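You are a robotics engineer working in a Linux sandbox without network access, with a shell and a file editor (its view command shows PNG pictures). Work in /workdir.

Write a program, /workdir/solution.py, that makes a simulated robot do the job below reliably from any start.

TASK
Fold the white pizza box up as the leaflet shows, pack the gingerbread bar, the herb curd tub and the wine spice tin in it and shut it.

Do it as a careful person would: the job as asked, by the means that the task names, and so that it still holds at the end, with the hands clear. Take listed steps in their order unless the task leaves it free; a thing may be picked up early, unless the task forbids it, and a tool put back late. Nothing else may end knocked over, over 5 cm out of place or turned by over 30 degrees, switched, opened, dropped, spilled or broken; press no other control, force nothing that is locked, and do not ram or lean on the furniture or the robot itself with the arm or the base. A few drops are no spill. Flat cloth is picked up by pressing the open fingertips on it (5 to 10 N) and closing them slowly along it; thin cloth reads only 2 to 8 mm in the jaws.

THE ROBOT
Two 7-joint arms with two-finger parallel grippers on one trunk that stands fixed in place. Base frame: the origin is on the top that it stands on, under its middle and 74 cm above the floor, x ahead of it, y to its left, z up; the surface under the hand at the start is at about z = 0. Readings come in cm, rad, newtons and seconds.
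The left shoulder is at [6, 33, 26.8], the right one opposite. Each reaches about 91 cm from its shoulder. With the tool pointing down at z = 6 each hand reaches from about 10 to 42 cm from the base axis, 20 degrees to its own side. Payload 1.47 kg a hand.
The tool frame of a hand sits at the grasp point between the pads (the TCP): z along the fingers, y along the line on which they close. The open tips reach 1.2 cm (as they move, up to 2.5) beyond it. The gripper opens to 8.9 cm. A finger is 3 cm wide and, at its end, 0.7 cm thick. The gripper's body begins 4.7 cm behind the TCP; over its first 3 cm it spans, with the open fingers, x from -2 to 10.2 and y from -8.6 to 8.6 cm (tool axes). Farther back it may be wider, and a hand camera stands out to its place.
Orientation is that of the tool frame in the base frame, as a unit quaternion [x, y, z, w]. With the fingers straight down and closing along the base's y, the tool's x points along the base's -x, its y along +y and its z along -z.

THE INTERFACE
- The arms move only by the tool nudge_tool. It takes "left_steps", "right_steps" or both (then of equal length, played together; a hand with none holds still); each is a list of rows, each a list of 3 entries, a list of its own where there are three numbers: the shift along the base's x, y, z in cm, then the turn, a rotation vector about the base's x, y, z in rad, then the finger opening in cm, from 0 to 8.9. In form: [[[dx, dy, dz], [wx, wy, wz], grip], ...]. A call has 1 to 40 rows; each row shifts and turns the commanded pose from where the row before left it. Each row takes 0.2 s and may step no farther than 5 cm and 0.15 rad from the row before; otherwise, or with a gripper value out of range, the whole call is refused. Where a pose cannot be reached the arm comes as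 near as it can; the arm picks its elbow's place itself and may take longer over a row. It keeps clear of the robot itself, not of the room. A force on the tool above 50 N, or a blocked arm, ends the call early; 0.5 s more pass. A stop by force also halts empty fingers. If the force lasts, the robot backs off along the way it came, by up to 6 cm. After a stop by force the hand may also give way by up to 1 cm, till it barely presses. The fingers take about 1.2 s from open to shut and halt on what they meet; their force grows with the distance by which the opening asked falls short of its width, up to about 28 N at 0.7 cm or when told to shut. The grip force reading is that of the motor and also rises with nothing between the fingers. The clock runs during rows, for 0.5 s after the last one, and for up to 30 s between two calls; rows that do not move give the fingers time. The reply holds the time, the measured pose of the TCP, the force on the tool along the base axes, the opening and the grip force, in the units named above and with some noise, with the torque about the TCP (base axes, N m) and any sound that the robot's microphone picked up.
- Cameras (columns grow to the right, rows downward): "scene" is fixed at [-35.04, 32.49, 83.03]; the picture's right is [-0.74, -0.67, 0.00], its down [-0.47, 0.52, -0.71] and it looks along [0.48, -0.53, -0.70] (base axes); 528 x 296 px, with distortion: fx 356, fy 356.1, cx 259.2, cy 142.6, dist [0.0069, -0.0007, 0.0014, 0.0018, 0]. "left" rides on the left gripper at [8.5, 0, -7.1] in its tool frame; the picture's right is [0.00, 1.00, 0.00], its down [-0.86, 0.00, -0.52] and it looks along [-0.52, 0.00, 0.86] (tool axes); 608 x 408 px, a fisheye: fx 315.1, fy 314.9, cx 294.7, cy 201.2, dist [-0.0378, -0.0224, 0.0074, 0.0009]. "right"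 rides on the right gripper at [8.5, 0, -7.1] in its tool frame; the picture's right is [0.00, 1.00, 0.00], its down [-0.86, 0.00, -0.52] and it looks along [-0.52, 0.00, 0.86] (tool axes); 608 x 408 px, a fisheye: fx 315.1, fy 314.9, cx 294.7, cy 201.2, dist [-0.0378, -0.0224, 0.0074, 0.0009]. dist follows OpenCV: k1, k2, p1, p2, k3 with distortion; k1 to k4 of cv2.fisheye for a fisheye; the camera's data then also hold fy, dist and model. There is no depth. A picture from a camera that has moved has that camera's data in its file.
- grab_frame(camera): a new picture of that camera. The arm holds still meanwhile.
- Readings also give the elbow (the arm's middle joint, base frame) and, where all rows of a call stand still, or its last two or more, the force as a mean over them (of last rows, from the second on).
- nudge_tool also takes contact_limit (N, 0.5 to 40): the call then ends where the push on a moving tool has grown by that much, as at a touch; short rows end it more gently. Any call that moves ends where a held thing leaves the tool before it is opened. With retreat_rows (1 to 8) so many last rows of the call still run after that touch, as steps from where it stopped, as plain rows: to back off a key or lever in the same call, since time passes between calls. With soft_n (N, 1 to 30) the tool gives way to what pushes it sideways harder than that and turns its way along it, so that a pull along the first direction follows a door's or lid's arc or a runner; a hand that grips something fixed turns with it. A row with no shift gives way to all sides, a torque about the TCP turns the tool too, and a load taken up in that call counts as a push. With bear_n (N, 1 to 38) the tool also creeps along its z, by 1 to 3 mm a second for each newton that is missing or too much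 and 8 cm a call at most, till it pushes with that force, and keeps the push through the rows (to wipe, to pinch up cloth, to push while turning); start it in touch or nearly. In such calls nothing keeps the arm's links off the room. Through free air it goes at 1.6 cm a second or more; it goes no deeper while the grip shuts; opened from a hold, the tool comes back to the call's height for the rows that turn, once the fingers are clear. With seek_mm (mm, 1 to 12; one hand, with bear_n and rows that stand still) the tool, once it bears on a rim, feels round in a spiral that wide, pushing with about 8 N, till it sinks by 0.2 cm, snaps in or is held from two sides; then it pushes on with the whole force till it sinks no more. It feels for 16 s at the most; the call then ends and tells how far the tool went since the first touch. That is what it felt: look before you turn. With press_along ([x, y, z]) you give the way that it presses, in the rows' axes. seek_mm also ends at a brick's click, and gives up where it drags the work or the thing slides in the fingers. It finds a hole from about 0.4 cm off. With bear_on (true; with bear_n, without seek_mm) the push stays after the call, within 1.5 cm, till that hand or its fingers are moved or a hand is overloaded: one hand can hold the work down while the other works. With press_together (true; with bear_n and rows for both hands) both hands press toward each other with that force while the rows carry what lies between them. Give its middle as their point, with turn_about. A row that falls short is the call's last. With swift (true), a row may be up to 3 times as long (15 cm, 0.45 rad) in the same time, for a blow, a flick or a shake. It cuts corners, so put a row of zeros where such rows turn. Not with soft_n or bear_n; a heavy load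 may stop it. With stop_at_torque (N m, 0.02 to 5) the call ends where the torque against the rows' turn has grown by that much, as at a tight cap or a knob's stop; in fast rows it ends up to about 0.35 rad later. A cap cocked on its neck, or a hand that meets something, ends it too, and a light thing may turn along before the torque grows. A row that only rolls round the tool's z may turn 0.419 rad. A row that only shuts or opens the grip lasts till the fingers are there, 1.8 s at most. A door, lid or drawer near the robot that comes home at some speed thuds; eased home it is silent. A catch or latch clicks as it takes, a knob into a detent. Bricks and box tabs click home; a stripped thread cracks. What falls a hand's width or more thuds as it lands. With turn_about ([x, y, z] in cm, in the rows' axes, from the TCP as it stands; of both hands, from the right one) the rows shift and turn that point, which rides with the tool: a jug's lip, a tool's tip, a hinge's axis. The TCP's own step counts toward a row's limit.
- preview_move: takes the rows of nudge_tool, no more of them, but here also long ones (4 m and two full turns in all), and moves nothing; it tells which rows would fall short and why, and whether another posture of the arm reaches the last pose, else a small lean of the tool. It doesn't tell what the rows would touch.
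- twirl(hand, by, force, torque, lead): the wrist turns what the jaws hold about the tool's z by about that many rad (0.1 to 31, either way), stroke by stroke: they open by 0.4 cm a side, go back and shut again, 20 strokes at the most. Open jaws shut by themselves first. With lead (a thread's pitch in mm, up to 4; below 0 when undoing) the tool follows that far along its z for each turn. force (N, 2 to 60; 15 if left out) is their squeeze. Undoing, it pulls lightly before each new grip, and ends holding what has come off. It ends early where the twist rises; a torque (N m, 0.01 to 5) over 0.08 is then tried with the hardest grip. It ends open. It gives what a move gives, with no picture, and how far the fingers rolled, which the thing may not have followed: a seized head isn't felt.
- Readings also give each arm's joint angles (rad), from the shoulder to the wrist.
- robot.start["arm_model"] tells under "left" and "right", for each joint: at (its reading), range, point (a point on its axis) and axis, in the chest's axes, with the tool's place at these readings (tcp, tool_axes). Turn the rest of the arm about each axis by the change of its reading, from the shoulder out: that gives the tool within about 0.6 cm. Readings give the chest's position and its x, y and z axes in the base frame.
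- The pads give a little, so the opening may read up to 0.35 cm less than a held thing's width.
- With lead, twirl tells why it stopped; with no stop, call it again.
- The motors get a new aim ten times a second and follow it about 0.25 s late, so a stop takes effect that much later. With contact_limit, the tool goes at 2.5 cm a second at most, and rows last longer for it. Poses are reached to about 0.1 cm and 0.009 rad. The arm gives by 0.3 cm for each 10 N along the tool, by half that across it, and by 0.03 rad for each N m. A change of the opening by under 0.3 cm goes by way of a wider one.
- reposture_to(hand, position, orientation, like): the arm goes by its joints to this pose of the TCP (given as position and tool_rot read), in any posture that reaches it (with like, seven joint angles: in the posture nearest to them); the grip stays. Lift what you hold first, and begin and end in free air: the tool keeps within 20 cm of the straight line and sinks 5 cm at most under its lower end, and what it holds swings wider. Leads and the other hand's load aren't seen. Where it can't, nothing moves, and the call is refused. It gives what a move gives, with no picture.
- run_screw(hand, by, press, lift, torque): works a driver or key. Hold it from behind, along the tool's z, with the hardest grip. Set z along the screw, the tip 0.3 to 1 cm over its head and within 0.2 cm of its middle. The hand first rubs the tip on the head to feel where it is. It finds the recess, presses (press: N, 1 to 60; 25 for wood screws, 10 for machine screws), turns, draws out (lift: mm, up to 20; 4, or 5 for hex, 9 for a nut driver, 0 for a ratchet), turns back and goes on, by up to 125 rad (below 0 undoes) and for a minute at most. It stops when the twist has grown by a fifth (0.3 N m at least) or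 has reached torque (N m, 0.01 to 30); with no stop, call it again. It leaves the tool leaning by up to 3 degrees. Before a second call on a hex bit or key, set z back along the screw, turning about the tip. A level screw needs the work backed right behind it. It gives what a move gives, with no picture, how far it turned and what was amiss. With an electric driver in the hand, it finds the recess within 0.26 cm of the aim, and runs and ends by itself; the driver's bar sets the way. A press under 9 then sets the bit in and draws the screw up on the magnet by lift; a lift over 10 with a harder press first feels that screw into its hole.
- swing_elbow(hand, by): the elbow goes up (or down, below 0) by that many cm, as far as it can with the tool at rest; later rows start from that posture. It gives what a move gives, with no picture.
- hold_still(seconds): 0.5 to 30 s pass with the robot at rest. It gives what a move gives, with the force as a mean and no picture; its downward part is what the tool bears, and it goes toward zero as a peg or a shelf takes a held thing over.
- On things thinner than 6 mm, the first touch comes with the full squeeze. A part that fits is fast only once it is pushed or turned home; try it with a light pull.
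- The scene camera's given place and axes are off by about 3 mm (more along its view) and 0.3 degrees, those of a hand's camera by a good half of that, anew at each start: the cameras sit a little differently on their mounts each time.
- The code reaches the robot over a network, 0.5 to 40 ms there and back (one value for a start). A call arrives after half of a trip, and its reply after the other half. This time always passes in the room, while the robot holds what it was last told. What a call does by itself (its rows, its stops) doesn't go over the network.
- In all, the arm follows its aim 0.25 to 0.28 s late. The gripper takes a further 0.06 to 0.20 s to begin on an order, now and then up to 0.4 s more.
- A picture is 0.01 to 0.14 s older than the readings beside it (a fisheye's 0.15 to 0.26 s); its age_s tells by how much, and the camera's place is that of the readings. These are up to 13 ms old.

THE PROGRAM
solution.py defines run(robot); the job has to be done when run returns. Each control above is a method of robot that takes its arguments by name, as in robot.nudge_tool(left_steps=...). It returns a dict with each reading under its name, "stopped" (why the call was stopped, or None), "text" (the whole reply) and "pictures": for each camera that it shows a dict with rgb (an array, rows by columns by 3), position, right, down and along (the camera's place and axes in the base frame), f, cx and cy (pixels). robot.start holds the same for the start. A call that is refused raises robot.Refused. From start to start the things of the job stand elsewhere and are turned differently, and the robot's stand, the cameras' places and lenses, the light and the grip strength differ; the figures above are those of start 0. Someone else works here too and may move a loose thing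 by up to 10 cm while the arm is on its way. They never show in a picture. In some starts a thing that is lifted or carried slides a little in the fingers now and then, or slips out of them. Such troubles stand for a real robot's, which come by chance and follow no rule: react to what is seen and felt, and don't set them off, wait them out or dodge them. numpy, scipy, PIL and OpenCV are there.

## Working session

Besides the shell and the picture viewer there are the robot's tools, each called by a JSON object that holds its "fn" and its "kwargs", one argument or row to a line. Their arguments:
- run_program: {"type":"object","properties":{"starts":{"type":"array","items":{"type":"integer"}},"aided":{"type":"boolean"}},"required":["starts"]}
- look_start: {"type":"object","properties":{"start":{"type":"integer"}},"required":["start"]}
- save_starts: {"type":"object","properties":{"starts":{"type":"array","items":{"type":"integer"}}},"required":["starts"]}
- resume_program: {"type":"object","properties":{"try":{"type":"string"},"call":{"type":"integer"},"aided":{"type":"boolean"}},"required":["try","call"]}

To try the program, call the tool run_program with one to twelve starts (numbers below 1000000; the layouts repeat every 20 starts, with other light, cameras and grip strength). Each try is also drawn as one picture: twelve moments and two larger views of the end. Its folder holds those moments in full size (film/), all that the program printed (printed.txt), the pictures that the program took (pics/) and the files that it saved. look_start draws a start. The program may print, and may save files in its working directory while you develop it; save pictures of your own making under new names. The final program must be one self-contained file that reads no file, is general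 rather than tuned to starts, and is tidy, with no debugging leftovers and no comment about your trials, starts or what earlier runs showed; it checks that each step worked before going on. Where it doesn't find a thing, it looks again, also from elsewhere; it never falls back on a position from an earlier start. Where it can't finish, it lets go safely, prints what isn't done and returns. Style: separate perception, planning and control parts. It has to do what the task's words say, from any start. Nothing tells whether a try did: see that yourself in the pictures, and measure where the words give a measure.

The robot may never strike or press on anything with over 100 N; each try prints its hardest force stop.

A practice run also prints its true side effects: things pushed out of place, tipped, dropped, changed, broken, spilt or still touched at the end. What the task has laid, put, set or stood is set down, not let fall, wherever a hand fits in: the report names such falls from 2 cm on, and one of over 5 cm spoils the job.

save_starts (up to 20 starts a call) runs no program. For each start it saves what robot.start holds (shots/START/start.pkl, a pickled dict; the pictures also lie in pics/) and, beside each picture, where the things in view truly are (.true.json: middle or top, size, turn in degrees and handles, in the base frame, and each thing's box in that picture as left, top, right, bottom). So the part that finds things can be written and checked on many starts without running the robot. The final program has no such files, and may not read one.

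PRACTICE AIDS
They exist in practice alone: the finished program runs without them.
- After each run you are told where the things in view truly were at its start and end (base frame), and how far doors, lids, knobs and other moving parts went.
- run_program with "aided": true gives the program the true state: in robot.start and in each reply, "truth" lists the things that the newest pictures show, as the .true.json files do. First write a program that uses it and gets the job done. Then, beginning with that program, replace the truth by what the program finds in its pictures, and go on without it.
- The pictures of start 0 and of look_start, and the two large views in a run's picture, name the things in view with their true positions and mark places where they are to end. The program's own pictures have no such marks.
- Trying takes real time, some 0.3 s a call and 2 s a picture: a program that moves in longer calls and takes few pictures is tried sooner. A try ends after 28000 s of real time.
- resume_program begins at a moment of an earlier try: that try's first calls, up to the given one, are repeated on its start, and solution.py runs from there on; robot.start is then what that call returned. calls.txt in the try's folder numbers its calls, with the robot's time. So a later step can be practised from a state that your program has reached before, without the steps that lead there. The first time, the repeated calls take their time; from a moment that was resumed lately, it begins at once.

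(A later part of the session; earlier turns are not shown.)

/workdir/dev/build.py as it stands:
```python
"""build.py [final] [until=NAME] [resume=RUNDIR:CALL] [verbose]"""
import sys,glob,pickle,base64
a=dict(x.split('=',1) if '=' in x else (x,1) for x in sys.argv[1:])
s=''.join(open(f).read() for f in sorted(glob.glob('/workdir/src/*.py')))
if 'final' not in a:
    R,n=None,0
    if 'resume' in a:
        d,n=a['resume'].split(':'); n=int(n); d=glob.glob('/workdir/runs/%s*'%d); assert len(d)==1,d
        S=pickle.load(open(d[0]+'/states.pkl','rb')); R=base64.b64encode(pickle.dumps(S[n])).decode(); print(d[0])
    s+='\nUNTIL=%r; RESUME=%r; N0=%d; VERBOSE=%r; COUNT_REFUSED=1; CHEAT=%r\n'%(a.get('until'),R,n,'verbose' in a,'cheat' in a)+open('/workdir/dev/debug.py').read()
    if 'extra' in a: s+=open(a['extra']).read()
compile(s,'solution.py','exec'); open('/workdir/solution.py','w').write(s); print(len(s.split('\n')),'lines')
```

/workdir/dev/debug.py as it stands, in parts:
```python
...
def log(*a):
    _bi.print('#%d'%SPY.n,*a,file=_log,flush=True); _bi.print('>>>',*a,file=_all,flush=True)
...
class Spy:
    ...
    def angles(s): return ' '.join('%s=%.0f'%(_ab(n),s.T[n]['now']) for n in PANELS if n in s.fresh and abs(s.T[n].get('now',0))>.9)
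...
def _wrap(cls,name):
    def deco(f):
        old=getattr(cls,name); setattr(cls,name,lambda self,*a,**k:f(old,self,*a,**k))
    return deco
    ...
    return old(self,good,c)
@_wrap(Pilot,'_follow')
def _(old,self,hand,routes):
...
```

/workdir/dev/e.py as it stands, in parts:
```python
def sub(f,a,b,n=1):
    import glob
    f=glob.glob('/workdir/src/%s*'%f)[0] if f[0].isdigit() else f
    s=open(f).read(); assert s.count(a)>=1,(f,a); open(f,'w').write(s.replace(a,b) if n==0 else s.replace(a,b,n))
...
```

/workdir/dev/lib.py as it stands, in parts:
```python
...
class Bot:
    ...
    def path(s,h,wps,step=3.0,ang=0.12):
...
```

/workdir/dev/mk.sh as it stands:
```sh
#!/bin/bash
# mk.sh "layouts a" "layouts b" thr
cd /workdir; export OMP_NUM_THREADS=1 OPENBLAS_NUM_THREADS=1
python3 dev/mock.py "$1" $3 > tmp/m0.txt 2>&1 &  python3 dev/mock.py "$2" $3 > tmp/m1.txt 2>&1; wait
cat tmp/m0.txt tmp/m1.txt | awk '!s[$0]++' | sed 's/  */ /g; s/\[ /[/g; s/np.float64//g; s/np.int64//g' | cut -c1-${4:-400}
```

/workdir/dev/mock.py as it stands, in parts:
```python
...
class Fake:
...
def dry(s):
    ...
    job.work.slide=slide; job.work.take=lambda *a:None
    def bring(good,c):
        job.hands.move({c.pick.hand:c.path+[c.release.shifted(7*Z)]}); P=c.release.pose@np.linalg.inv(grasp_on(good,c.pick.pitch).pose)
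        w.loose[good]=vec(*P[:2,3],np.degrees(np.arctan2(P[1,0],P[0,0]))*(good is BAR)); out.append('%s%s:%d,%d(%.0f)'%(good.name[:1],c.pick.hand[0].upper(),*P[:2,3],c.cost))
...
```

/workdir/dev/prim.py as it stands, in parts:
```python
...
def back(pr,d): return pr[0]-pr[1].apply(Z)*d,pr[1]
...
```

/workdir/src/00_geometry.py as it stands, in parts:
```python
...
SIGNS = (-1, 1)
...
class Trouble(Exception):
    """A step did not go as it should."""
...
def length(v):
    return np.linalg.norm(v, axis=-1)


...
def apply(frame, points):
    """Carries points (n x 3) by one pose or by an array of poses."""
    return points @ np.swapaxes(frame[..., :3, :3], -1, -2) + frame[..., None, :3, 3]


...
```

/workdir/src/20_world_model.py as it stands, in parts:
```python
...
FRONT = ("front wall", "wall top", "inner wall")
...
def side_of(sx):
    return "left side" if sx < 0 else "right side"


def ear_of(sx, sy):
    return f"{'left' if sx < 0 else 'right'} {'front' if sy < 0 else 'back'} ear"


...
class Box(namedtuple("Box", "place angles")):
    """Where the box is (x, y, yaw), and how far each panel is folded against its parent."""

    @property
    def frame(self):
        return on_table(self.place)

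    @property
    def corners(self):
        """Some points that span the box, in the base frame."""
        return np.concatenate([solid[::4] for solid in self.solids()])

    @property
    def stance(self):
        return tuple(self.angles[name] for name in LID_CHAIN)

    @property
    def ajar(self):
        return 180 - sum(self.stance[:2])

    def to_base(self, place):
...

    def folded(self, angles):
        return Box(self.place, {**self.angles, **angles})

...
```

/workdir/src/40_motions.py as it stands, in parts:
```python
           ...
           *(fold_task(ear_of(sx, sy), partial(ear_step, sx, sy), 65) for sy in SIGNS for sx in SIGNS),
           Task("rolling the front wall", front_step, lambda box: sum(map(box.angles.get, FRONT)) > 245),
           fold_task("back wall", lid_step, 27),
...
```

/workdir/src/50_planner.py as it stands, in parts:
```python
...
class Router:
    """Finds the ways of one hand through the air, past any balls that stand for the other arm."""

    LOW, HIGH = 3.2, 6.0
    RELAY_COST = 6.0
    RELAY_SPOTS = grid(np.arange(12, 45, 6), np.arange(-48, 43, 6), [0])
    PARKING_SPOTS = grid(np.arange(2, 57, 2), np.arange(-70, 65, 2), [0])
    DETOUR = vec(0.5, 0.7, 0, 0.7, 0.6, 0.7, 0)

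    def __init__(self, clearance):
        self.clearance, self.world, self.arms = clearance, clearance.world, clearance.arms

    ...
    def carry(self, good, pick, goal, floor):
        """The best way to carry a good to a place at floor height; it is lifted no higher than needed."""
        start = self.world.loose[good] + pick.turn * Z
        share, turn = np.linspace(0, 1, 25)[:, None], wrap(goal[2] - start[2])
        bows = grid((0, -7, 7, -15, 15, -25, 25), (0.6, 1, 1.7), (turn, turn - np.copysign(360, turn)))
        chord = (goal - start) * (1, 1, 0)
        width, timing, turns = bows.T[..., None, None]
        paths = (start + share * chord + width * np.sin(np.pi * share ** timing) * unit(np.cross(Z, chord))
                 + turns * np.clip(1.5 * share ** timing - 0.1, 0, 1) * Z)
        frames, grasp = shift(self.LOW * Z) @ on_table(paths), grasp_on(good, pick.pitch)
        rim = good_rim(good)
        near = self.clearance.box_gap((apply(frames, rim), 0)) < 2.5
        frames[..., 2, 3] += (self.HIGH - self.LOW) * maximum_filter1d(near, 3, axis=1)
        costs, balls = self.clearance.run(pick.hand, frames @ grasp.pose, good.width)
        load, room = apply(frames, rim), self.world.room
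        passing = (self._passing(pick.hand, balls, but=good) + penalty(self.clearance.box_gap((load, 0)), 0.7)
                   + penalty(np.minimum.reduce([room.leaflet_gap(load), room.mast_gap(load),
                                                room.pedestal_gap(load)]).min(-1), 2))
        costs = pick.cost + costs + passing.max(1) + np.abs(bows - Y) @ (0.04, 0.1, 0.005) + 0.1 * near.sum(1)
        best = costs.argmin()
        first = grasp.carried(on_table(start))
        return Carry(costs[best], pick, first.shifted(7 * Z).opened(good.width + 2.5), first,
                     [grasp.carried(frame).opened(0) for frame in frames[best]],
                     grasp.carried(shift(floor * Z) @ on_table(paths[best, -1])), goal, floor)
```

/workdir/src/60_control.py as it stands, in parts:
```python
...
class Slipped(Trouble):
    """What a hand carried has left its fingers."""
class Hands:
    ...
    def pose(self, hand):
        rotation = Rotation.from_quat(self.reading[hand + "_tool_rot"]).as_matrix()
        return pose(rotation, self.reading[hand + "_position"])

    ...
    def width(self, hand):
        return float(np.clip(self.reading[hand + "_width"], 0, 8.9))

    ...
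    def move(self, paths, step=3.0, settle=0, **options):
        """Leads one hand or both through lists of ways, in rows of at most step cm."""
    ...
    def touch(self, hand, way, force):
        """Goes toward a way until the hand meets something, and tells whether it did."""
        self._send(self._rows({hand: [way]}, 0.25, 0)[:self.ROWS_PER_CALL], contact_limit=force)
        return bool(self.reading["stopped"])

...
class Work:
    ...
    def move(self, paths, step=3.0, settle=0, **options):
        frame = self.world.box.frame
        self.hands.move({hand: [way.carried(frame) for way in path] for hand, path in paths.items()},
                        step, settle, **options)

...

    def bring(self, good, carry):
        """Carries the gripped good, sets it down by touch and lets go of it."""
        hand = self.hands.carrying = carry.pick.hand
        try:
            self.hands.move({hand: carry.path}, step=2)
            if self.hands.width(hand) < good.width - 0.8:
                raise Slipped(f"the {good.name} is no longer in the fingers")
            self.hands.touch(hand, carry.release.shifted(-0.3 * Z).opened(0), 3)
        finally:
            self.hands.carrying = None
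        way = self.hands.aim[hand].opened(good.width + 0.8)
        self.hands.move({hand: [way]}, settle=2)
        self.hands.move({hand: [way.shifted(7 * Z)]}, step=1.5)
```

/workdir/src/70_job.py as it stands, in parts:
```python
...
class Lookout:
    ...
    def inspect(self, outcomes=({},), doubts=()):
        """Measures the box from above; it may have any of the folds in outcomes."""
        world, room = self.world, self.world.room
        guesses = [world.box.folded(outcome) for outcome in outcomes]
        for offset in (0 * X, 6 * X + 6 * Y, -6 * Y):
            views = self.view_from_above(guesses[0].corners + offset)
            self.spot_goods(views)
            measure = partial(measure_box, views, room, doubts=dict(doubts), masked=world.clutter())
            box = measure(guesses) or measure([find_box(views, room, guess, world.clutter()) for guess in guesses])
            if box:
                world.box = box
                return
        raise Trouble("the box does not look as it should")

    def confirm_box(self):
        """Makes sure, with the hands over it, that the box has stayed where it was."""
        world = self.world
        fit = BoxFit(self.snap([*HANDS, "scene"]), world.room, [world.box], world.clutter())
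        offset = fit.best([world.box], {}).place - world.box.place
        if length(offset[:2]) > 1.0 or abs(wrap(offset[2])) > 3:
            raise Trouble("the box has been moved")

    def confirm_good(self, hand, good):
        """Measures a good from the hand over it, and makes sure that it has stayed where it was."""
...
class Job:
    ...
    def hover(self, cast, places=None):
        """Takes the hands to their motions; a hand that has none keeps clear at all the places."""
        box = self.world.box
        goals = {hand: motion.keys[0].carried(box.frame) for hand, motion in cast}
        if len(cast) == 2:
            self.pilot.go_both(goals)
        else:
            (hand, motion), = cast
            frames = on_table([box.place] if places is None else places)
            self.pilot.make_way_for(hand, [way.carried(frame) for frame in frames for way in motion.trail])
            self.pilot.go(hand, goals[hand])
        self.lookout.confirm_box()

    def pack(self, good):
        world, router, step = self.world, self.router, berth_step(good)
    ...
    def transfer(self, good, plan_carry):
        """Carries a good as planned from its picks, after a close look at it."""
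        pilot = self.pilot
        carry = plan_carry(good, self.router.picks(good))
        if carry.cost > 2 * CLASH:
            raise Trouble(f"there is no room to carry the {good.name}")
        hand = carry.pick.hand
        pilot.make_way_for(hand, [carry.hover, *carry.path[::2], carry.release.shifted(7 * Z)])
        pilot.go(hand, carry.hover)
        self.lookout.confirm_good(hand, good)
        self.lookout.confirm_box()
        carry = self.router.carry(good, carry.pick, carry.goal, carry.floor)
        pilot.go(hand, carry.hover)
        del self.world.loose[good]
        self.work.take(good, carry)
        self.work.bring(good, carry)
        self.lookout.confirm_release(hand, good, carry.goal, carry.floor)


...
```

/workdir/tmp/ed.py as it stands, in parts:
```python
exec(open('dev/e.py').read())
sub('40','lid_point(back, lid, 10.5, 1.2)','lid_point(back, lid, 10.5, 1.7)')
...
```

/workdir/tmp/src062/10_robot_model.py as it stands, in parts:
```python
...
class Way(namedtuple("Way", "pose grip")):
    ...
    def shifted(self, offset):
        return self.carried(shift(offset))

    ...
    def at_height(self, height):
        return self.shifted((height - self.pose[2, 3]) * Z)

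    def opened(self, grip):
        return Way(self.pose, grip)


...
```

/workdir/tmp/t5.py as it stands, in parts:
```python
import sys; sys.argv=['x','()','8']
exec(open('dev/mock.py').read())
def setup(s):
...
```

View /workdir/tmp/a.png

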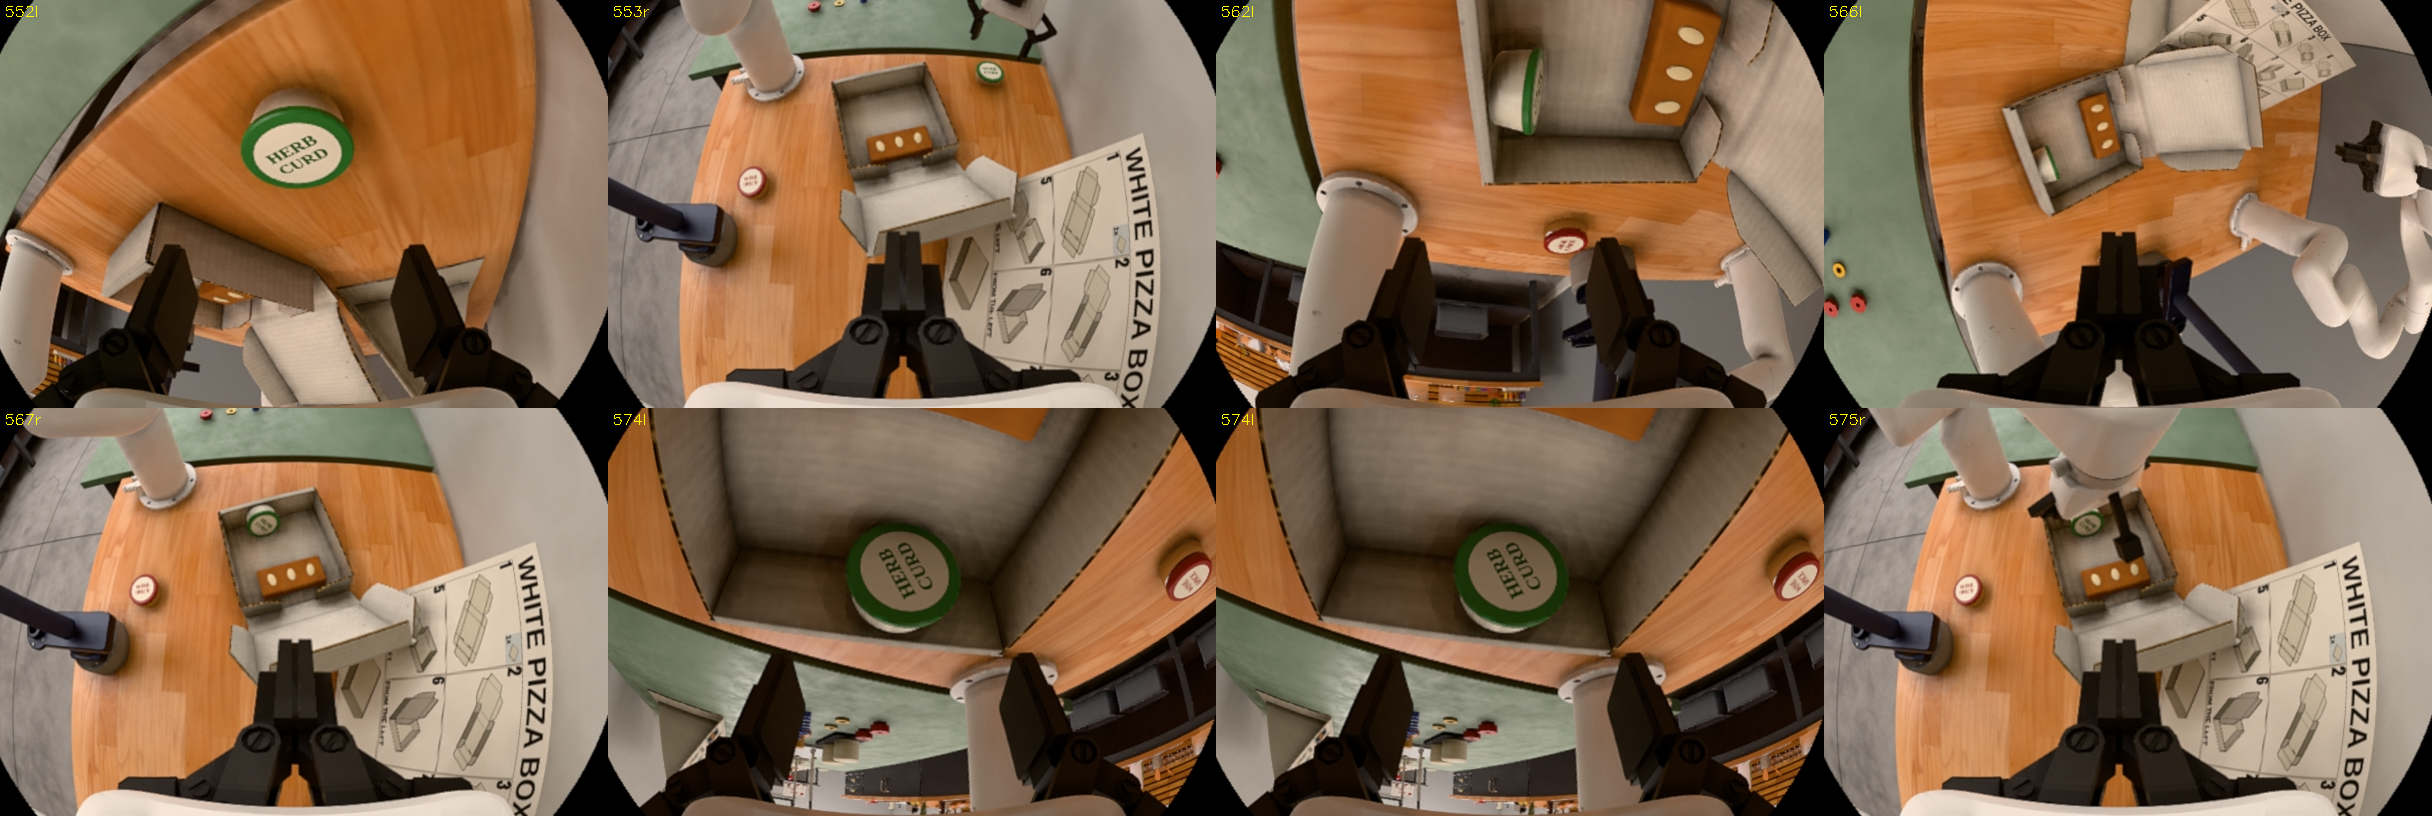

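```bash
cd /workdir && python3 - <<'E'
exec(open('dev/e.py').read())
s=open('src/60_control.py').read(); i=s.index('    def bring(self, good, carry):')
s=s[:i]+'''    def bring(self, good, carry, confirm_goal):
        """Carries the gripped good to its goal; where it cannot be set down there, it is taken back."""
        hand = self.hands.carrying = carry.pick.hand
        try:
            self.hands.move({hand: carry.path}, step=2)
            confirm_goal()
            if not self._lower(good, hand, carry.release):
                raise Trouble(f"something is in the way of the {good.name}")
        except Trouble as trouble:
            if not isinstance(trouble, Slipped):
                self._take_back(good, carry)
            raise
        finally:
            self.hands.carrying = None
        self._release(good, hand)

    def _lower(self, good, hand, way):
        """Lowers a good by touch, and tells whether it came down to about the height of a way."""
        self.hands.touch(hand, way.shifted(-0.3 * Z).opened(0), 3)
        if self.hands.width(hand) < good.width - 1.5:
            raise Slipped(f"the {good.name} is no longer in the fingers")
        return self.hands.pose(hand)[2, 3] < way.pose[2, 3] + 1.8

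    def _release(self, good, hand):
        way = self.hands.aim[hand].opened(good.width + 0.8)
        self.hands.move({hand: [way]}, settle=2)
        self.hands.move({hand: [way.shifted(7 * Z)]}, step=1.5)

    def _take_back(self, good, carry):
        hand, points = carry.pick.hand, np.array([way.pose[:3, 3] for way in carry.path])
        reached = length((points - self.hands.pose(hand)[:3, 3])[:, :2]).argmin()
        self.hands.move({hand: [way.at_height(points[:, 2].max()) for way in carry.path[reached::-1]]}, step=2)
        self._lower(good, hand, carry.grasp)
        self._release(good, hand)
'''
open('src/60_control.py','w').write(s)
sub('70','''        self.lookout.confirm_good(hand, good)
        self.lookout.confirm_box()
''','''        self.lookout.confirm_box()
        self.lookout.confirm_good(hand, good)
''')
sub('70','self.work.bring(good, carry)','self.work.bring(good, carry, self.lookout.confirm_box if carry.floor else lambda: None)')
sub('50','LOW, HIGH = 3.2, 6.0','LOW, HIGH = 3.2, 7.6')
sub('50','apply(frames, rim), 0)) < 2.5','apply(frames, rim), 0)) < 3')
sub('70','                world.box = box\n','                world.box = box.settled()\n')
sub('20','''    def folded(self, angles):''','''    @property
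    def locked(self):
        return sum(map(self.angles.get, FRONT)) > 245

    def settled(self):
        """Once the front wall is in its slots, it and the sides stand square."""
        held = [name for sx in SIGNS for name in (side_of(sx), ear_of(sx, -1))]
        return self.folded({**dict.fromkeys(held, 90), **dict(zip(FRONT, (90, 82, 97)))}) if self.locked else self

    def folded(self, angles):''')
sub('40','lambda box: sum(map(box.angles.get, FRONT)) > 245','lambda box: box.locked')
s=open('dev/mock.py').read(); s=s.replace('def bring(good,c):','def bring(good,c,*a):'); open('dev/mock.py','w').write(s)
s=open('dev/debug.py').read()
s=s.replace("@_wrap(Pilot,'_follow')","""@_wrap(Work,'_lower')
def _(old,self,good,hand,way):
    r=old(self,good,hand,way); d=self.hands.pose(hand)[2,3]-way.pose[2,3]
    if abs(d)>.4: log('  lowered HIGH by %.1f'%d)
    return r
@_wrap(Pilot,'_follow')""")
open('dev/debug.py','w').write(s)
E
grep -n "def from_base" -B3 -A12 src/20_world_model.py; sed -n '/^class World/,$p' src/20_world_model.py; cat dev/lg.sh; sed -n '/^#619/,$p' runs/071_start12/log.txt | cut -c1-140; . dev/f.sh; f 071_start12 646 654 130 | sed 's/ FW=.*BW/ BW/'
```

```text
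103-    def to_base(self, place):
104-        return self.place + spin(Z, self.place[2]) @ place
105-
106:    def from_base(self, place):
107-        return (place - self.place) @ spin(Z, self.place[2])
108-
109-    def height_of(self, name):
110-        """How high the underside of a panel reaches."""
111-        corners = np.concatenate([corners[::2] for each, corners in SLABS if each == name])
112-        return apply(self.panel_frames()[name], corners)[:, 2].max()
113-
114-    @property
115-    def locked(self):
116-        return sum(map(self.angles.get, FRONT)) > 245
117-
118-    def settled(self):
class World:
    """All that is known of the things.

    The places of loose goods are in the base frame, and those of packed goods in the box frame.
    """

    def __init__(self, room):
        self.room = room
        self.box = None
        self.loose = {}
        self.packed = {}

    def goods(self, but=None):
        return [(good, place) for good, place in self.loose.items() if good is not but]

    @contextmanager
    def supposing(self, **changes):
        known = dict(vars(self))
        vars(self).update(changes)
        try:
            yield
        finally:

    def unpacked(self):
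        return [good for good in GOODS if good not in self.packed]

    def clutter(self):
        """The solids that hide the table or the box in pictures, or could be taken for the box."""
        solids = self.room.leaflet_sheets(self.room.leaflet)
        packed = [(good, self.box.to_base(place)) for good, place in self.packed.items()]
        for good, place in self.goods() + packed:
            rim = 1.1 * good_rim(good)
            solids.append(apply(on_table(place), np.vstack([rim, rim + (good.height + CARD) * Z])))
        return solids
#!/bin/bash
# compact log: one line per step
for r in /workdir/runs/$1*; do basename $r; python3 - $r/log.txt <<'P'
import sys,re
o=''
for l in open(sys.argv[1]):
    l=re.sub(r' +',' ',l.strip()); n,_,t=l.partition(' '); t=t.replace('[ ','[').replace(' ]',']')
    if t.startswith('=='): o+='\n'+n+' '+re.sub(r' t\d+$','',t[3:]).replace(' the','').replace('fold in ','').replace('fold ','')[:22]+':'
    elif t.startswith('saw'):
        t=re.sub(r'^saw \[[^]]*\]','',t); t=re.sub(r' err \[-?0\.[0-4]? -?0\.[0-4]? -?0\.\d?\]','',t)
        t=re.sub(r' \w+=(-?\d+)\((-?\d+)\??\)',lambda m:(' '+m[0].split('=')[0].strip()+m[2]) if abs(int(m[1])-int(m[2]))<7 else m[0],t); o+=t
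    elif t.startswith('STOP'): pass
    elif t.startswith('slide'): o+=' >'+re.sub(r'slide (\w):\w+ (\w:\w+ )?to ','',t).replace('. ',' ')
    elif t.startswith('carry'): o+=' '+re.sub(r'carry \w+ (\w+ )?(bar|tub|tin)','carry',t).split(' err')[0].replace('. ',' ')
    else: o+=' '+re.sub(r'Could not .*?, as ','X ',t).split('; the commanded')[0].split(' (the readings')[0].split('Not done')[0][:130]
print(o)
P
done
#646 1152 R(-0.02 4.81 7.11) w0.00 F(1 -1 4) d(0.1 -0.1 0) BW=90 Ld=66 F=57 LS=90 LW=88 LBE=90 RS=90 RW=88 
#647 1154 L(-0.01 -9.84 10.40) w0.00 F(-1 0 -0) R(-0.02 4.82 7.09) w0.00 F(-0 -1 3) d(0.1 -0.1 0) BW=90 Ld=66 F=
#648 1158 L(0.05 -6.64 7.91) w0.00 F(-0 -4 2) R(0.01 5.10 6.95) w0.00 F(-0 4 3) d(0.1 0.0 0) BW=88 Ld=70 F=131 L
#649 1159 L(0.06 -7.06 6.86) w0.00 F(-1 -6 -1) R(0.01 4.91 6.63) w0.00 F(2 6 9) d(0.1 0.0 0) BW=88 Ld=73 F=128 L
#650 1160 L(0.05 -7.55 5.78) w0.00 F(-2 -4 -3) R(-0.00 4.64 6.36) w0.00 F(4 6 12) d(0.1 0.0 0) BW=90 Ld=75 F=124
#651 1162 L(0.19 -8.18 5.66) w0.00 F(-1 -3 -4) R(-0.06 4.53 6.15) w0.00 F(3 8 18) d(0.1 0.0 1) BW=91 Ld=78 F=115
#652 1166 L(-0.03 -13.08 12.92) w0.00 F(-0 -1 0) R(-0.08 4.45 5.66) w0.00 F(-1 1 5) d(0.1 0.0 1) BW=90 Ld=86 F=9
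#653 1168 R(0.00 5.49 12.84) w0.00 F(-0 1 1) d(0.1 0.0 1) BW=90 Ld=86 F=94 LS=90 LW=88 LBE=90 RS=90 RW=88 
#654 1171 rep L(5.52 -20.26 32.29) w0.00 F(-0 1 -0) q[-0.3 -0.8 -0.   2.5  0.8  1.6 -1.9] d(0.1 0.0 1)  
```

```bash
cd /workdir && python3 dev/build.py && wc -l solution.py && python3 -m py_compile solution.py && (timeout 400 dev/mk.sh "(11,)" "(9,)" 99 2>&1 | tail -30 | cut -c1-200); uptime
```

```text
2775 lines
2774 solution.py
11 163s v0 sight 0.95 0.82 peelR2 sideR2 hL:54,32(2) >28,11,165(0) peelR1 sideR0 earL1 >26,-4,165(0) earL3 >28,8,150(1) earR1 earR1 peelL0 rontL1 >20,4,180(0) lidR2 lidR2 lidR1 wingR3 >22,-4,165(0) wi
maxrss MB 439.1171875
Could not pack the gingerbread bar, as there is no room to carry the gingerbread bar.
9 202s v1 sight 0.97 0.95 peelR5 >14,-8,165(3) sideL3 wL:42,40(2) >24,12,165(1) peelR2 sideR1 earL2 >20,-4,165(1) earL5 earR5 >24,12,150(1) earR2 peelL1 rontL3 >24,12,165(0) lidR4 lidR4 >16,4,180(0) l
maxrss MB 409.62109375
 00:04:42 up 11:44,  0 users,  load average: 1.45, 0.89, 0.47
```

```bash
cd /workdir && cat dev/mk.sh; grep -n "HIGH" src/*.py | head -30; grep -n "no room to carry" src/*.py
```

```text
#!/bin/bash
# mk.sh "layouts a" "layouts b" thr
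cd /workdir; export OMP_NUM_THREADS=1 OPENBLAS_NUM_THREADS=1
python3 dev/mock.py "$1" $3 > tmp/m0.txt 2>&1 &  python3 dev/mock.py "$2" $3 > tmp/m1.txt 2>&1; wait
cat tmp/m0.txt tmp/m1.txt | awk '!s[$0]++' | sed 's/  */ /g; s/\[ /[/g; s/np.float64//g; s/np.int64//g' | cut -c1-${4:-400}
src/50_planner.py:312:    LOW, HIGH = 3.2, 7.6
src/50_planner.py:481:        frames[..., 2, 3] += (self.HIGH - self.LOW) * maximum_filter1d(near, 3, axis=1)
src/60_control.py:136:    HIGH = 30.0
src/60_control.py:197:        self.hands.move({hand: [aims[hand].at_height(max(aims[hand].pose[2, 3], self.HIGH + 3)).opened(0)]
src/60_control.py:224:            if way.pose[2, 3] > self.HIGH:
src/70_job.py:217:            raise Trouble(f"there is no room to carry the {good.name}")
```

```bash
cd /workdir && cat src/70_job.py
```

```text
# ======================================================================================
# The job
# ======================================================================================

class Lookout:
    """Takes pictures and keeps the world up to date with them."""

    SEARCH_SPOTS = ((24, 0), (26, 28), (26, -28), (12, 12), (12, -40), (40, 0), (40, 40), (40, -45))

    def __init__(self, hands, pilot, world):
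        self.hands, self.pilot, self.world = hands, pilot, world

    def views(self, pictures):
        parts = [self.pilot.balls(hand) for hand in HANDS] + [self.world.room.stand_balls()]
        centres, radii = (np.concatenate(part) for part in zip(*parts))
        return [View(picture, (centres, radii + 0.4)) for picture in pictures]

    def snap(self, cameras):
        self.hands.rest()
        return self.views([self.hands.picture(camera) for camera in cameras])

    def view_from_above(self, points):
        with suppress(Trouble):
            self.pilot.overlook(points)
        return self.snap([*HANDS, "scene"])

    def survey(self):
        """Finds the table, the leaflet, the flat blank and the goods."""
        world, room = self.world, self.world.room
        first = self.views(self.hands.robot.start["pictures"].values())
        room.table = find_table(first)
        self.pilot.raise_hands()
        views = []
        for offset in (0 * X, 6 * X + 10 * Y, 6 * X - 10 * Y):
            views += self.view_from_above(Pilot.AHEAD + offset)
            room.table = find_table(first + views)
            room.leaflet = find_leaflet(views, room)
            if room.leaflet is not None:
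                break
        else:
            raise Trouble("the leaflet is not to be seen")
        self.spot_goods(views)
        flat = Box(np.zeros(3), dict.fromkeys(PANELS, 0.0))
        world.box = find_box(views, room, flat, world.clutter())
        self.inspect()
        self.search()

    def inspect(self, outcomes=({},), doubts=()):
        """Measures the box from above; it may have any of the folds in outcomes."""
        world, room = self.world, self.world.room
        guesses = [world.box.folded(outcome) for outcome in outcomes]
        for offset in (0 * X, 6 * X + 6 * Y, -6 * Y):
            views = self.view_from_above(guesses[0].corners + offset)
            self.spot_goods(views)
            measure = partial(measure_box, views, room, doubts=dict(doubts), masked=world.clutter())
            box = measure(guesses) or measure([find_box(views, room, guess, world.clutter()) for guess in guesses])
            if box:
                world.box = box.settled()
                return
        raise Trouble("the box does not look as it should")

    def confirm_box(self):
        """Makes sure, with the hands over it, that the box has stayed where it was."""
        world = self.world
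        fit = BoxFit(self.snap([*HANDS, "scene"]), world.room, [world.box], world.clutter())
        offset = fit.best([world.box], {}).place - world.box.place
        if length(offset[:2]) > 1.0 or abs(wrap(offset[2])) > 3:
            raise Trouble("the box has been moved")

    def confirm_good(self, hand, good):
        """Measures a good from the hand over it, and makes sure that it has stayed where it was."""
        last = self.world.loose[good]
        place = find_good(self.snap([hand]), self.world.room, good, last, 4)
        if place is None or length((place - last)[:2]) > 2 or abs(wrap(2 * (place - last)[2])) > 30:
            del self.world.loose[good]
            raise Trouble(f"the {good.name} has been moved")
        self.world.loose[good] = np.r_[place[:2], last[2] + wrap(2 * (place - last)[2]) / 2]

    def confirm_release(self, hand, good, goal, floor):
        """Measures a good from the hand that has just set it down."""
        place = find_good(self.snap([hand]), self.world.room, good, goal, 4, floor)
        if place is not None:
            self.world.loose[good] = place

    def spot_goods(self, views):
        for good in self.world.unpacked():
            last = self.world.loose.get(good)
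            place = find_good(views, self.world.room, good, last, np.inf if last is None else 13)
            if place is not None and (last is None or length((place - last)[:2]) > 1):
                self.world.loose[good] = place

    def search(self):
        """Looks all over the table for the goods whose places are not known."""
        spots = iter(self.SEARCH_SPOTS)
        while missing := [good for good in self.world.unpacked() if good not in self.world.loose]:
            if (spot := next(spots, None)) is None:
                raise Trouble(f"the {missing[0].name} is not to be found")
            with suppress(Trouble):
                self.spot_goods(self.view_from_above(area_round(*spot)))


class Job:
    """Does the leaflet's tasks in their order, and packs the goods before the lid is shut."""

    TRIES = 8

    def __init__(self, robot):
        self.hands = Hands(robot)
        arms = {hand: self.hands.arm(hand) for hand in HANDS}
        self.world = World(Room([arm.shoulder for arm in arms.values()]))
        clearance = Clearance(self.world, arms)
        self.stager, self.router = Stager(clearance), Router(clearance)
        self.pilot, self.work = Pilot(self.hands, self.router), Work(self.hands, self.world)
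        self.lookout = Lookout(self.hands, self.pilot, self.world)
        self.tasks = FOLDING + CLOSING

    def undone(self):
        return ([task.name for task in self.tasks if task in FOLDING]
                + [f"packing the {good.name}" for good in self.world.unpacked()]
                + [task.name for task in self.tasks if task in CLOSING])

    def run(self):
        while self.tasks:
            if self.tasks[0] in CLOSING and self.world.unpacked():
                self.pack(self.world.unpacked()[0])
            else:
                self.achieve(self.tasks[0])
                self.tasks.pop(0)

    def achieve(self, task):
        for _ in range(self.TRIES):
            step = task.next_step(self.world.box)
            later = foreseen(self.world.box.folded(step.outcomes[0]), self.tasks)
            felt_right = self.attempt(step, later)
            if felt_right and task.done(self.world.box):
                return
        raise Trouble(f"{task.name} does not succeed")

    def attempt(self, step, later):
        """Does a step and looks at the result; tells whether it felt right."""
        outcomes, doubts, felt_right = [{}], {}, False
        with self.recovering(step):
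            cast = self.stage(step, later).cast
            self.hover(cast)
            outcomes, doubts = step.outcomes, step.doubts
            felt_right = getattr(self.work, step.action)(*cast)
        self.look(outcomes, doubts)
        return felt_right

    @contextmanager
    def recovering(self, step):
        try:
            yield
        except Trouble as trouble:
            print(f"Could not {step.name}, as {trouble}.")
            self.stager.failed(step, {hand: self.hands.pose(hand) for hand in HANDS})
            self.pilot.let_go()

    def look(self, *expected):
        self.lookout.inspect(*expected)
        self.lookout.search()

    def stage(self, step, later, *toll):
        """Clears the goods away and slides the box until a step can be done, and gives its plan."""
        slides, hoped = 0, np.inf
        for _ in range(9):
            plan = self.stager.plan(step, later, slides == 0, *toll)
            if plan.cost > hoped and slides < 4:
                plan = self.stager.plan(step, later, True, *toll)
            if plan.cost > 2 * CLASH:
                break
            if plan.in_the_way:
                self.transfer(plan.in_the_way[0], partial(self.router.parking, needed=plan.balls))
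            elif plan.slide:
                self.hover(plan.slide.cast, plan.slide.places[::2])
                self.work.slide(plan.slide)
                slides, hoped = slides + 1, min(plan.cost - plan.slide.cost + 3, CLASH)
            else:
                return plan
            self.look()
        raise Trouble("there is no room for it")

    def hover(self, cast, places=None):
        """Takes the hands to their motions; a hand that has none keeps clear at all the places."""
        box = self.world.box
        goals = {hand: motion.keys[0].carried(box.frame) for hand, motion in cast}
        if len(cast) == 2:
            self.pilot.go_both(goals)
        else:
            (hand, motion), = cast
            frames = on_table([box.place] if places is None else places)
            self.pilot.make_way_for(hand, [way.carried(frame) for frame in frames for way in motion.trail])
            self.pilot.go(hand, goals[hand])
        self.lookout.confirm_box()

    def pack(self, good):
        world, router, step = self.world, self.router, berth_step(good)
        for _ in range(self.TRIES):
            with self.recovering(step):
                self.stage(step, foreseen(world.box, self.tasks), partial(router.awkwardness, good))
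                self.transfer(good, router.packing)
            self.look()
            place = world.box.from_base(world.loose[good])
            if lies_well(good, place, [each for each in world.unpacked() if each is not good]):
                del world.loose[good]
                world.packed[good] = place
                return
        raise Trouble(f"the {good.name} does not get into the box")

    def transfer(self, good, plan_carry):
        """Carries a good as planned from its picks, after a close look at it."""
        pilot = self.pilot
        carry = plan_carry(good, self.router.picks(good))
        if carry.cost > 2 * CLASH:
            raise Trouble(f"there is no room to carry the {good.name}")
        hand = carry.pick.hand
        pilot.make_way_for(hand, [carry.hover, *carry.path[::2], carry.release.shifted(7 * Z)])
        pilot.go(hand, carry.hover)
        self.lookout.confirm_box()
        self.lookout.confirm_good(hand, good)
        carry = self.router.carry(good, carry.pick, carry.goal, carry.floor)
        pilot.go(hand, carry.hover)
        del self.world.loose[good]
        self.work.take(good, carry)
        self.work.bring(good, carry, self.lookout.confirm_box if carry.floor else lambda: None)
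        self.lookout.confirm_release(hand, good, carry.goal, carry.floor)


def run(robot):
    job = Job(robot)
    try:
        job.lookout.survey()
        job.run()
    except (Trouble, robot.Refused) as trouble:
        print(f"Stopped, as {trouble}. Not done: {', '.join(job.undone())}.")
        job.pilot.let_go()
```

```bash
cd /workdir && sed -n 300,520p src/50_planner.py; cat tmp/m1.txt | cut -c1-900
```

```text
        cast, path = np.unravel_index(np.argmin(totals), np.shape(totals))
        return Slide(totals[cast][path], casts[cast], paths[kept[path]], [merged((outlines[kept[path]], radii))])


Route = namedtuple("Route", "cost lift postures drop balls")
Pick = namedtuple("Pick", "cost hand turn pitch")
Carry = namedtuple("Carry", "cost pick hover grasp path release goal floor")


class Router:
    """Finds the ways of one hand through the air, past any balls that stand for the other arm."""

    LOW, HIGH = 3.2, 7.6
    RELAY_COST = 6.0
    RELAY_SPOTS = grid(np.arange(12, 45, 6), np.arange(-48, 43, 6), [0])
    PARKING_SPOTS = grid(np.arange(2, 57, 2), np.arange(-70, 65, 2), [0])
    DETOUR = vec(0.5, 0.7, 0, 0.7, 0.6, 0.7, 0)

    def __init__(self, clearance):
        self.clearance, self.world, self.arms = clearance, clearance.world, clearance.arms

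    def _passing(self, hand, balls, obstacles=(), but=None):
        return (self.clearance.in_room(hand, balls) + self.clearance.among_things(balls, but)
                + sum(penalty(ball_gap(balls, each), 2.5) for each in obstacles))

    def routes(self, hand, joints, start, goal, obstacles):
        """Routes, the best first: straight to lift, by the joints to drop, and straight to goal.

        Where no single swing of the joints is free, it is made in two, by way of another posture.
        """
        arm, grip = self.arms[hand], max(start.grip, goal.grip)
        (rising, lifts, firsts), (sinking, drops, lasts) = (
            self._legs(hand, end, grip, obstacles) for end in (start, goal))
        firsts[0] = joints
        swing = partial(self._swing, hand, grip, obstacles)
        costs = rising[:, None] + swing(firsts[:, None], lasts) + sinking
        options = [(costs[a, b], a, b, [lasts[b]]) for a, b in np.ndindex(costs.shape)]
        if costs.min() > 5:
            share = np.random.default_rng(0).uniform(-1, 1, (150, 7))
            vias = (firsts[1] + lasts[1]) / 2 + share * (self.DETOUR + np.abs(firsts[1] - lasts[1]) / 2)
            vias[:, 2] = 0
            vias = vias[(vias[:, 3] > 0.5) & (vias[:, 5] > 0.5) & (Clearance.strain(vias) < 1)]
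            out = rising[:, None] + swing(firsts[:, None], vias)
            back = sinking[:, None] + swing(vias, lasts[:, None])
            options += [(1 + out[a, v] + back[b, v], a, b, [vias[v], lasts[b]])
                        for v, (a, b) in enumerate(zip(out.argmin(0), back.argmin(0)))]
        routes = []
        for cost, a, b, postures in sorted(options, key=lambda option: option[0])[:8]:
            path = np.linspace([firsts[a], *postures[:-1]], postures, 10).reshape(-1, 7)
            routes.append(Route(cost, lifts[a], postures, drops[b], merged(arm.balls(path, grip))))
        return routes

    def _legs(self, hand, end, grip, obstacles):
        """Ways that lie straight off the end of a route, with their costs and their postures."""
        outward = np.sign(self.arms[hand].shoulder[1]) * Y
        offsets = np.array([0 * Z, 8 * Z, 18 * Z, 8 * Z + 12 * outward, 10 * Z - 8 * X, 10 * Z + 8 * X])
        poses = np.array([between(end.pose, end.shifted(offset).pose, 4) for offset in offsets])
        costs, balls = self.clearance.run(hand, poses, grip)
        costs += 0.05 * length(offsets) + self._passing(hand, balls, obstacles).max(1)
        costs[0] = 0
        return costs, [end.shifted(offset) for offset in offsets], self.arms[hand].solve(poses[:, -1])[0]

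    def _swing(self, hand, grip, obstacles, first, last):
        """The cost of going evenly from the joint angles first to those of last."""
        arm, path = self.arms[hand], np.linspace(first, last, 15)
        tips = arm.links(path)[1][..., :3, 3]
        chord = unit(tips[-1] - tips[0])
        off_line = length(np.cross(tips - tips[0], chord)).max(0)
        sag = np.minimum(tips[0], tips[-1])[..., 2] - tips[..., 2].min(0)
        costs = self._passing(hand, arm.balls(path[1:], grip), obstacles)
        return (costs.max(0) + costs.mean(0) - costs[-1] + 0.1 * np.abs(last - first).max(-1)
                + (beyond(off_line, 15, 20) + beyond(sag, 3, 5)) / 4)

    def viewpoint(self, hand, joints, points, obstacles, other_eye=None):
        """A way from which the hand's camera sees points from above, and leaves them in the other's sight."""
        side, target = np.sign(self.arms[hand].shoulder[1]), (points.min(0) + points.max(0)) / 2
        offsets = grid((0, -5, 5, 10, 16), (22, 16, 10, 0, -10, 30, 40, 50), (45, 52))
        ways = [viewing(target * (1, 1, 0) + offset * (1, side, 1), target, top)
                for top in (X, -X, Y, -Y) for offset in offsets]
        poses = np.array([way.pose for way in ways])
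        costs, (centres, radii) = self.clearance.run(hand, poses[:, None], 0)
        costs += self._passing(hand, (centres[:, 0], radii + 1.5), obstacles)
        costs += 0.25 * np.abs(self.arms[hand].solve(poses)[0] - joints).max(-1)
        unseen = ~in_picture(poses, points)
        for balls in obstacles:
            unseen |= hidden(apply(poses, np.array([CAMERA_MOUNT])), points, balls)
        if other_eye is not None:
            costs += 6 * hidden(other_eye, points, (centres[:, 0], radii)).mean(-1)
        return ways[np.argmin(costs + 6 * unseen.mean(-1) + np.tile(0.12 * length(offsets - offsets[0]), 4))]

    def picks(self, good):
        """The handy ways to take hold of a good where it stands, the best first."""
        place, picks = self.world.loose[good], []
        turns = np.arange(0, 360, 180 if good is BAR else 15)
        frames = on_table(place + np.outer(turns, Z))
        for hand, pitch in itertools.product(HANDS, (0, -12, 12, -24, 24)):
            grasp = grasp_on(good, pitch).opened(good.width + 2.5)
            costs, balls = self.clearance.track(hand, [grasp.shifted(7 * Z), grasp], frames)
            costs = costs + self.clearance.among_things(merged(balls), good) + abs(pitch) / 30
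            costs += 0.02 * length(place[:2] - self.arms[hand].shoulder[:2])
            picks += [Pick(cost, hand, turn, pitch) for cost, turn in zip(costs, turns)]
        best = {}
        for pick in sorted(picks):
            best.setdefault((pick.hand, pick.pitch, pick.turn // 120), pick)
        return [pick for pick in best.values() if pick.cost < min(picks).cost + 5]

    def _room_at(self, good, spots, needed):
        """The cost of standing a good at each spot, clear of the needed balls."""
        room, box = self.world.room, self.world.box
        balls = spots[:, None] * (1, 1, 0) + Z, vec(good.length / 2)
        others = [good_balls(*each) for each in self.world.goods(good)]
        others += [self.clearance.lying(box, box.frame)[1], room.stand_balls(), *needed]
        gaps = np.min([ball_gap(balls, each) for each in others] + [room.leaflet_gap(balls[0][:, 0]) - 8], 0)
        return penalty(gaps / 3, 1.5) + 3 * CLASH * ~room.on_top(spots, good.length / 2 + 3)

    def packing(self, good, picks):
        """The carry into the box, or else to a spot on the table from which that is easier."""
        best = self._berthing(good, picks)
        least = best.cost - self.RELAY_COST
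        if least < 3:
            return best
        spots = self.RELAY_SPOTS[self._room_at(good, self.RELAY_SPOTS, []) < 3]
        for count in (4, 50):
            relays = [self._best_carry(good, picks, spot + grid([0], [0], range(0, 360, 30)), 0.0, count)
                      for spot in spots]
            for relay in sorted(relays, key=lambda carry: carry.cost):
                if relay.cost + 1.5 < least:
                    with self.world.supposing(loose={**self.world.loose, good: relay.goal}):
                        total = relay.cost + self._berthing(good, self.picks(good)).cost
                    if total < least:
                        best, least = relay, total
            if least < CLASH:
                break
        return best

    def awkwardness(self, good):
        """What speaks against packing a good with the box where it is; a relay can make up for the carry."""
        picks = self.picks(good)
        taking = min(picks).cost
        return max(taking - 4, 0) + np.clip(self._berthing(good, picks).cost - taking - 5, 0, 16)

    def parking(self, good, picks, needed):
        """The carry to a free spot of the table that is out of the way and within easy reach."""
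        spots, place = self.PARKING_SPOTS, self.world.loose[good]
        reach = np.min([length(spots - arm.shoulder * (1, 1, 0)) for arm in self.arms.values()], 0)
        costs = (self._room_at(good, spots, needed) + beyond(reach, 26, 17)
                 + 0.1 * np.maximum(45 - length(spots - 22 * X), 0) + 0.04 * length(spots - place * (1, 1, 0)))
        best, rated = None, []
        for spot, cost in zip(spots[np.argsort(costs)], np.sort(costs)):
            if best and (cost + min(picks).cost > best.cost - 1 or len(rated) > 25):
                break
            if all(length(spot - each) > 5 for each in rated):
                rated.append(spot)
                carry = self._best_carry(good, picks, spot + grid([0], [0], range(0, 360, 45)), 0.0, 6)
                if best is None or carry.cost + cost < best.cost:
                    best = carry._replace(cost=carry.cost + cost)
        return best

    def _berthing(self, good, picks):
        goals = [self.world.box.to_base(good.berth + turn * Z) for turn in (0, 180)]
        return self._best_carry(good, picks, goals, CARD)

    def _best_carry(self, good, picks, goals, floor, count=12):
        """The best of so many carries, those that end most easily at one of the goals."""
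        ends = [pick.cost + self.clearance.track(pick.hand, [grasp_on(good, pick.pitch)], on_table(goals))[0]
                for pick in picks]
        hopeful = zip(*np.unravel_index(np.argsort(ends, axis=None)[:count], np.shape(ends)))
        return min((self.carry(good, picks[p], goals[g], floor) for p, g in hopeful), key=lambda carry: carry.cost)

    def carry(self, good, pick, goal, floor):
        """The best way to carry a good to a place at floor height; it is lifted no higher than needed."""
        start = self.world.loose[good] + pick.turn * Z
        share, turn = np.linspace(0, 1, 25)[:, None], wrap(goal[2] - start[2])
        bows = grid((0, -7, 7, -15, 15, -25, 25), (0.6, 1, 1.7), (turn, turn - np.copysign(360, turn)))
        chord = (goal - start) * (1, 1, 0)
        width, timing, turns = bows.T[..., None, None]
        paths = (start + share * chord + width * np.sin(np.pi * share ** timing) * unit(np.cross(Z, chord))
                 + turns * np.clip(1.5 * share ** timing - 0.1, 0, 1) * Z)
        frames, grasp = shift(self.LOW * Z) @ on_table(paths), grasp_on(good, pick.pitch)
        rim = good_rim(good)
        near = self.clearance.box_gap((apply(frames, rim), 0)) < 3
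        frames[..., 2, 3] += (self.HIGH - self.LOW) * maximum_filter1d(near, 3, axis=1)
        costs, balls = self.clearance.run(pick.hand, frames @ grasp.pose, good.width)
        load, room = apply(frames, rim), self.world.room
        passing = (self._passing(pick.hand, balls, but=good) + penalty(self.clearance.box_gap((load, 0)), 0.7)
                   + penalty(np.minimum.reduce([room.leaflet_gap(load), room.mast_gap(load),
                                                room.pedestal_gap(load)]).min(-1), 2))
        costs = pick.cost + costs + passing.max(1) + np.abs(bows - Y) @ (0.04, 0.1, 0.005) + 0.1 * near.sum(1)
        best = costs.argmin()
        first = grasp.carried(on_table(start))
        return Carry(costs[best], pick, first.shifted(7 * Z).opened(good.width + 2.5), first,
                     [grasp.carried(frame).opened(0) for frame in frames[best]],
                     grasp.carried(shift(floor * Z) @ on_table(paths[best, -1])), goal, floor)
Could not pack the gingerbread bar, as there is no room to carry the gingerbread bar.
Could not pack the gingerbread bar, as there is no room to carry the gingerbread bar.
9 202s v1 sight 0.97 0.95 peelR5 >14,-8,165(3) sideL3 wL:42,40(2) >24,12,165(1) peelR2 sideR1 earL2 >20,-4,165(1) earL5 earR5 >24,12,150(1) earR2 peelL1 rontL3 >24,12,165(0) lidR4 lidR4 >16,4,180(0) lidR2 wingR2 >20,-4,165(0) wingR2 pkL0 pkL0 >32,28,210(3) pkR0 gR:12,6(6) pkR0 gR:34,23(3) >32,28,255(0) pkR1 hL:28,25(9) pkR1 wL:30,31(3) >32,28,210(0) lidL4 flapL1 lidR0
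maxrss MB 409.62109375
```

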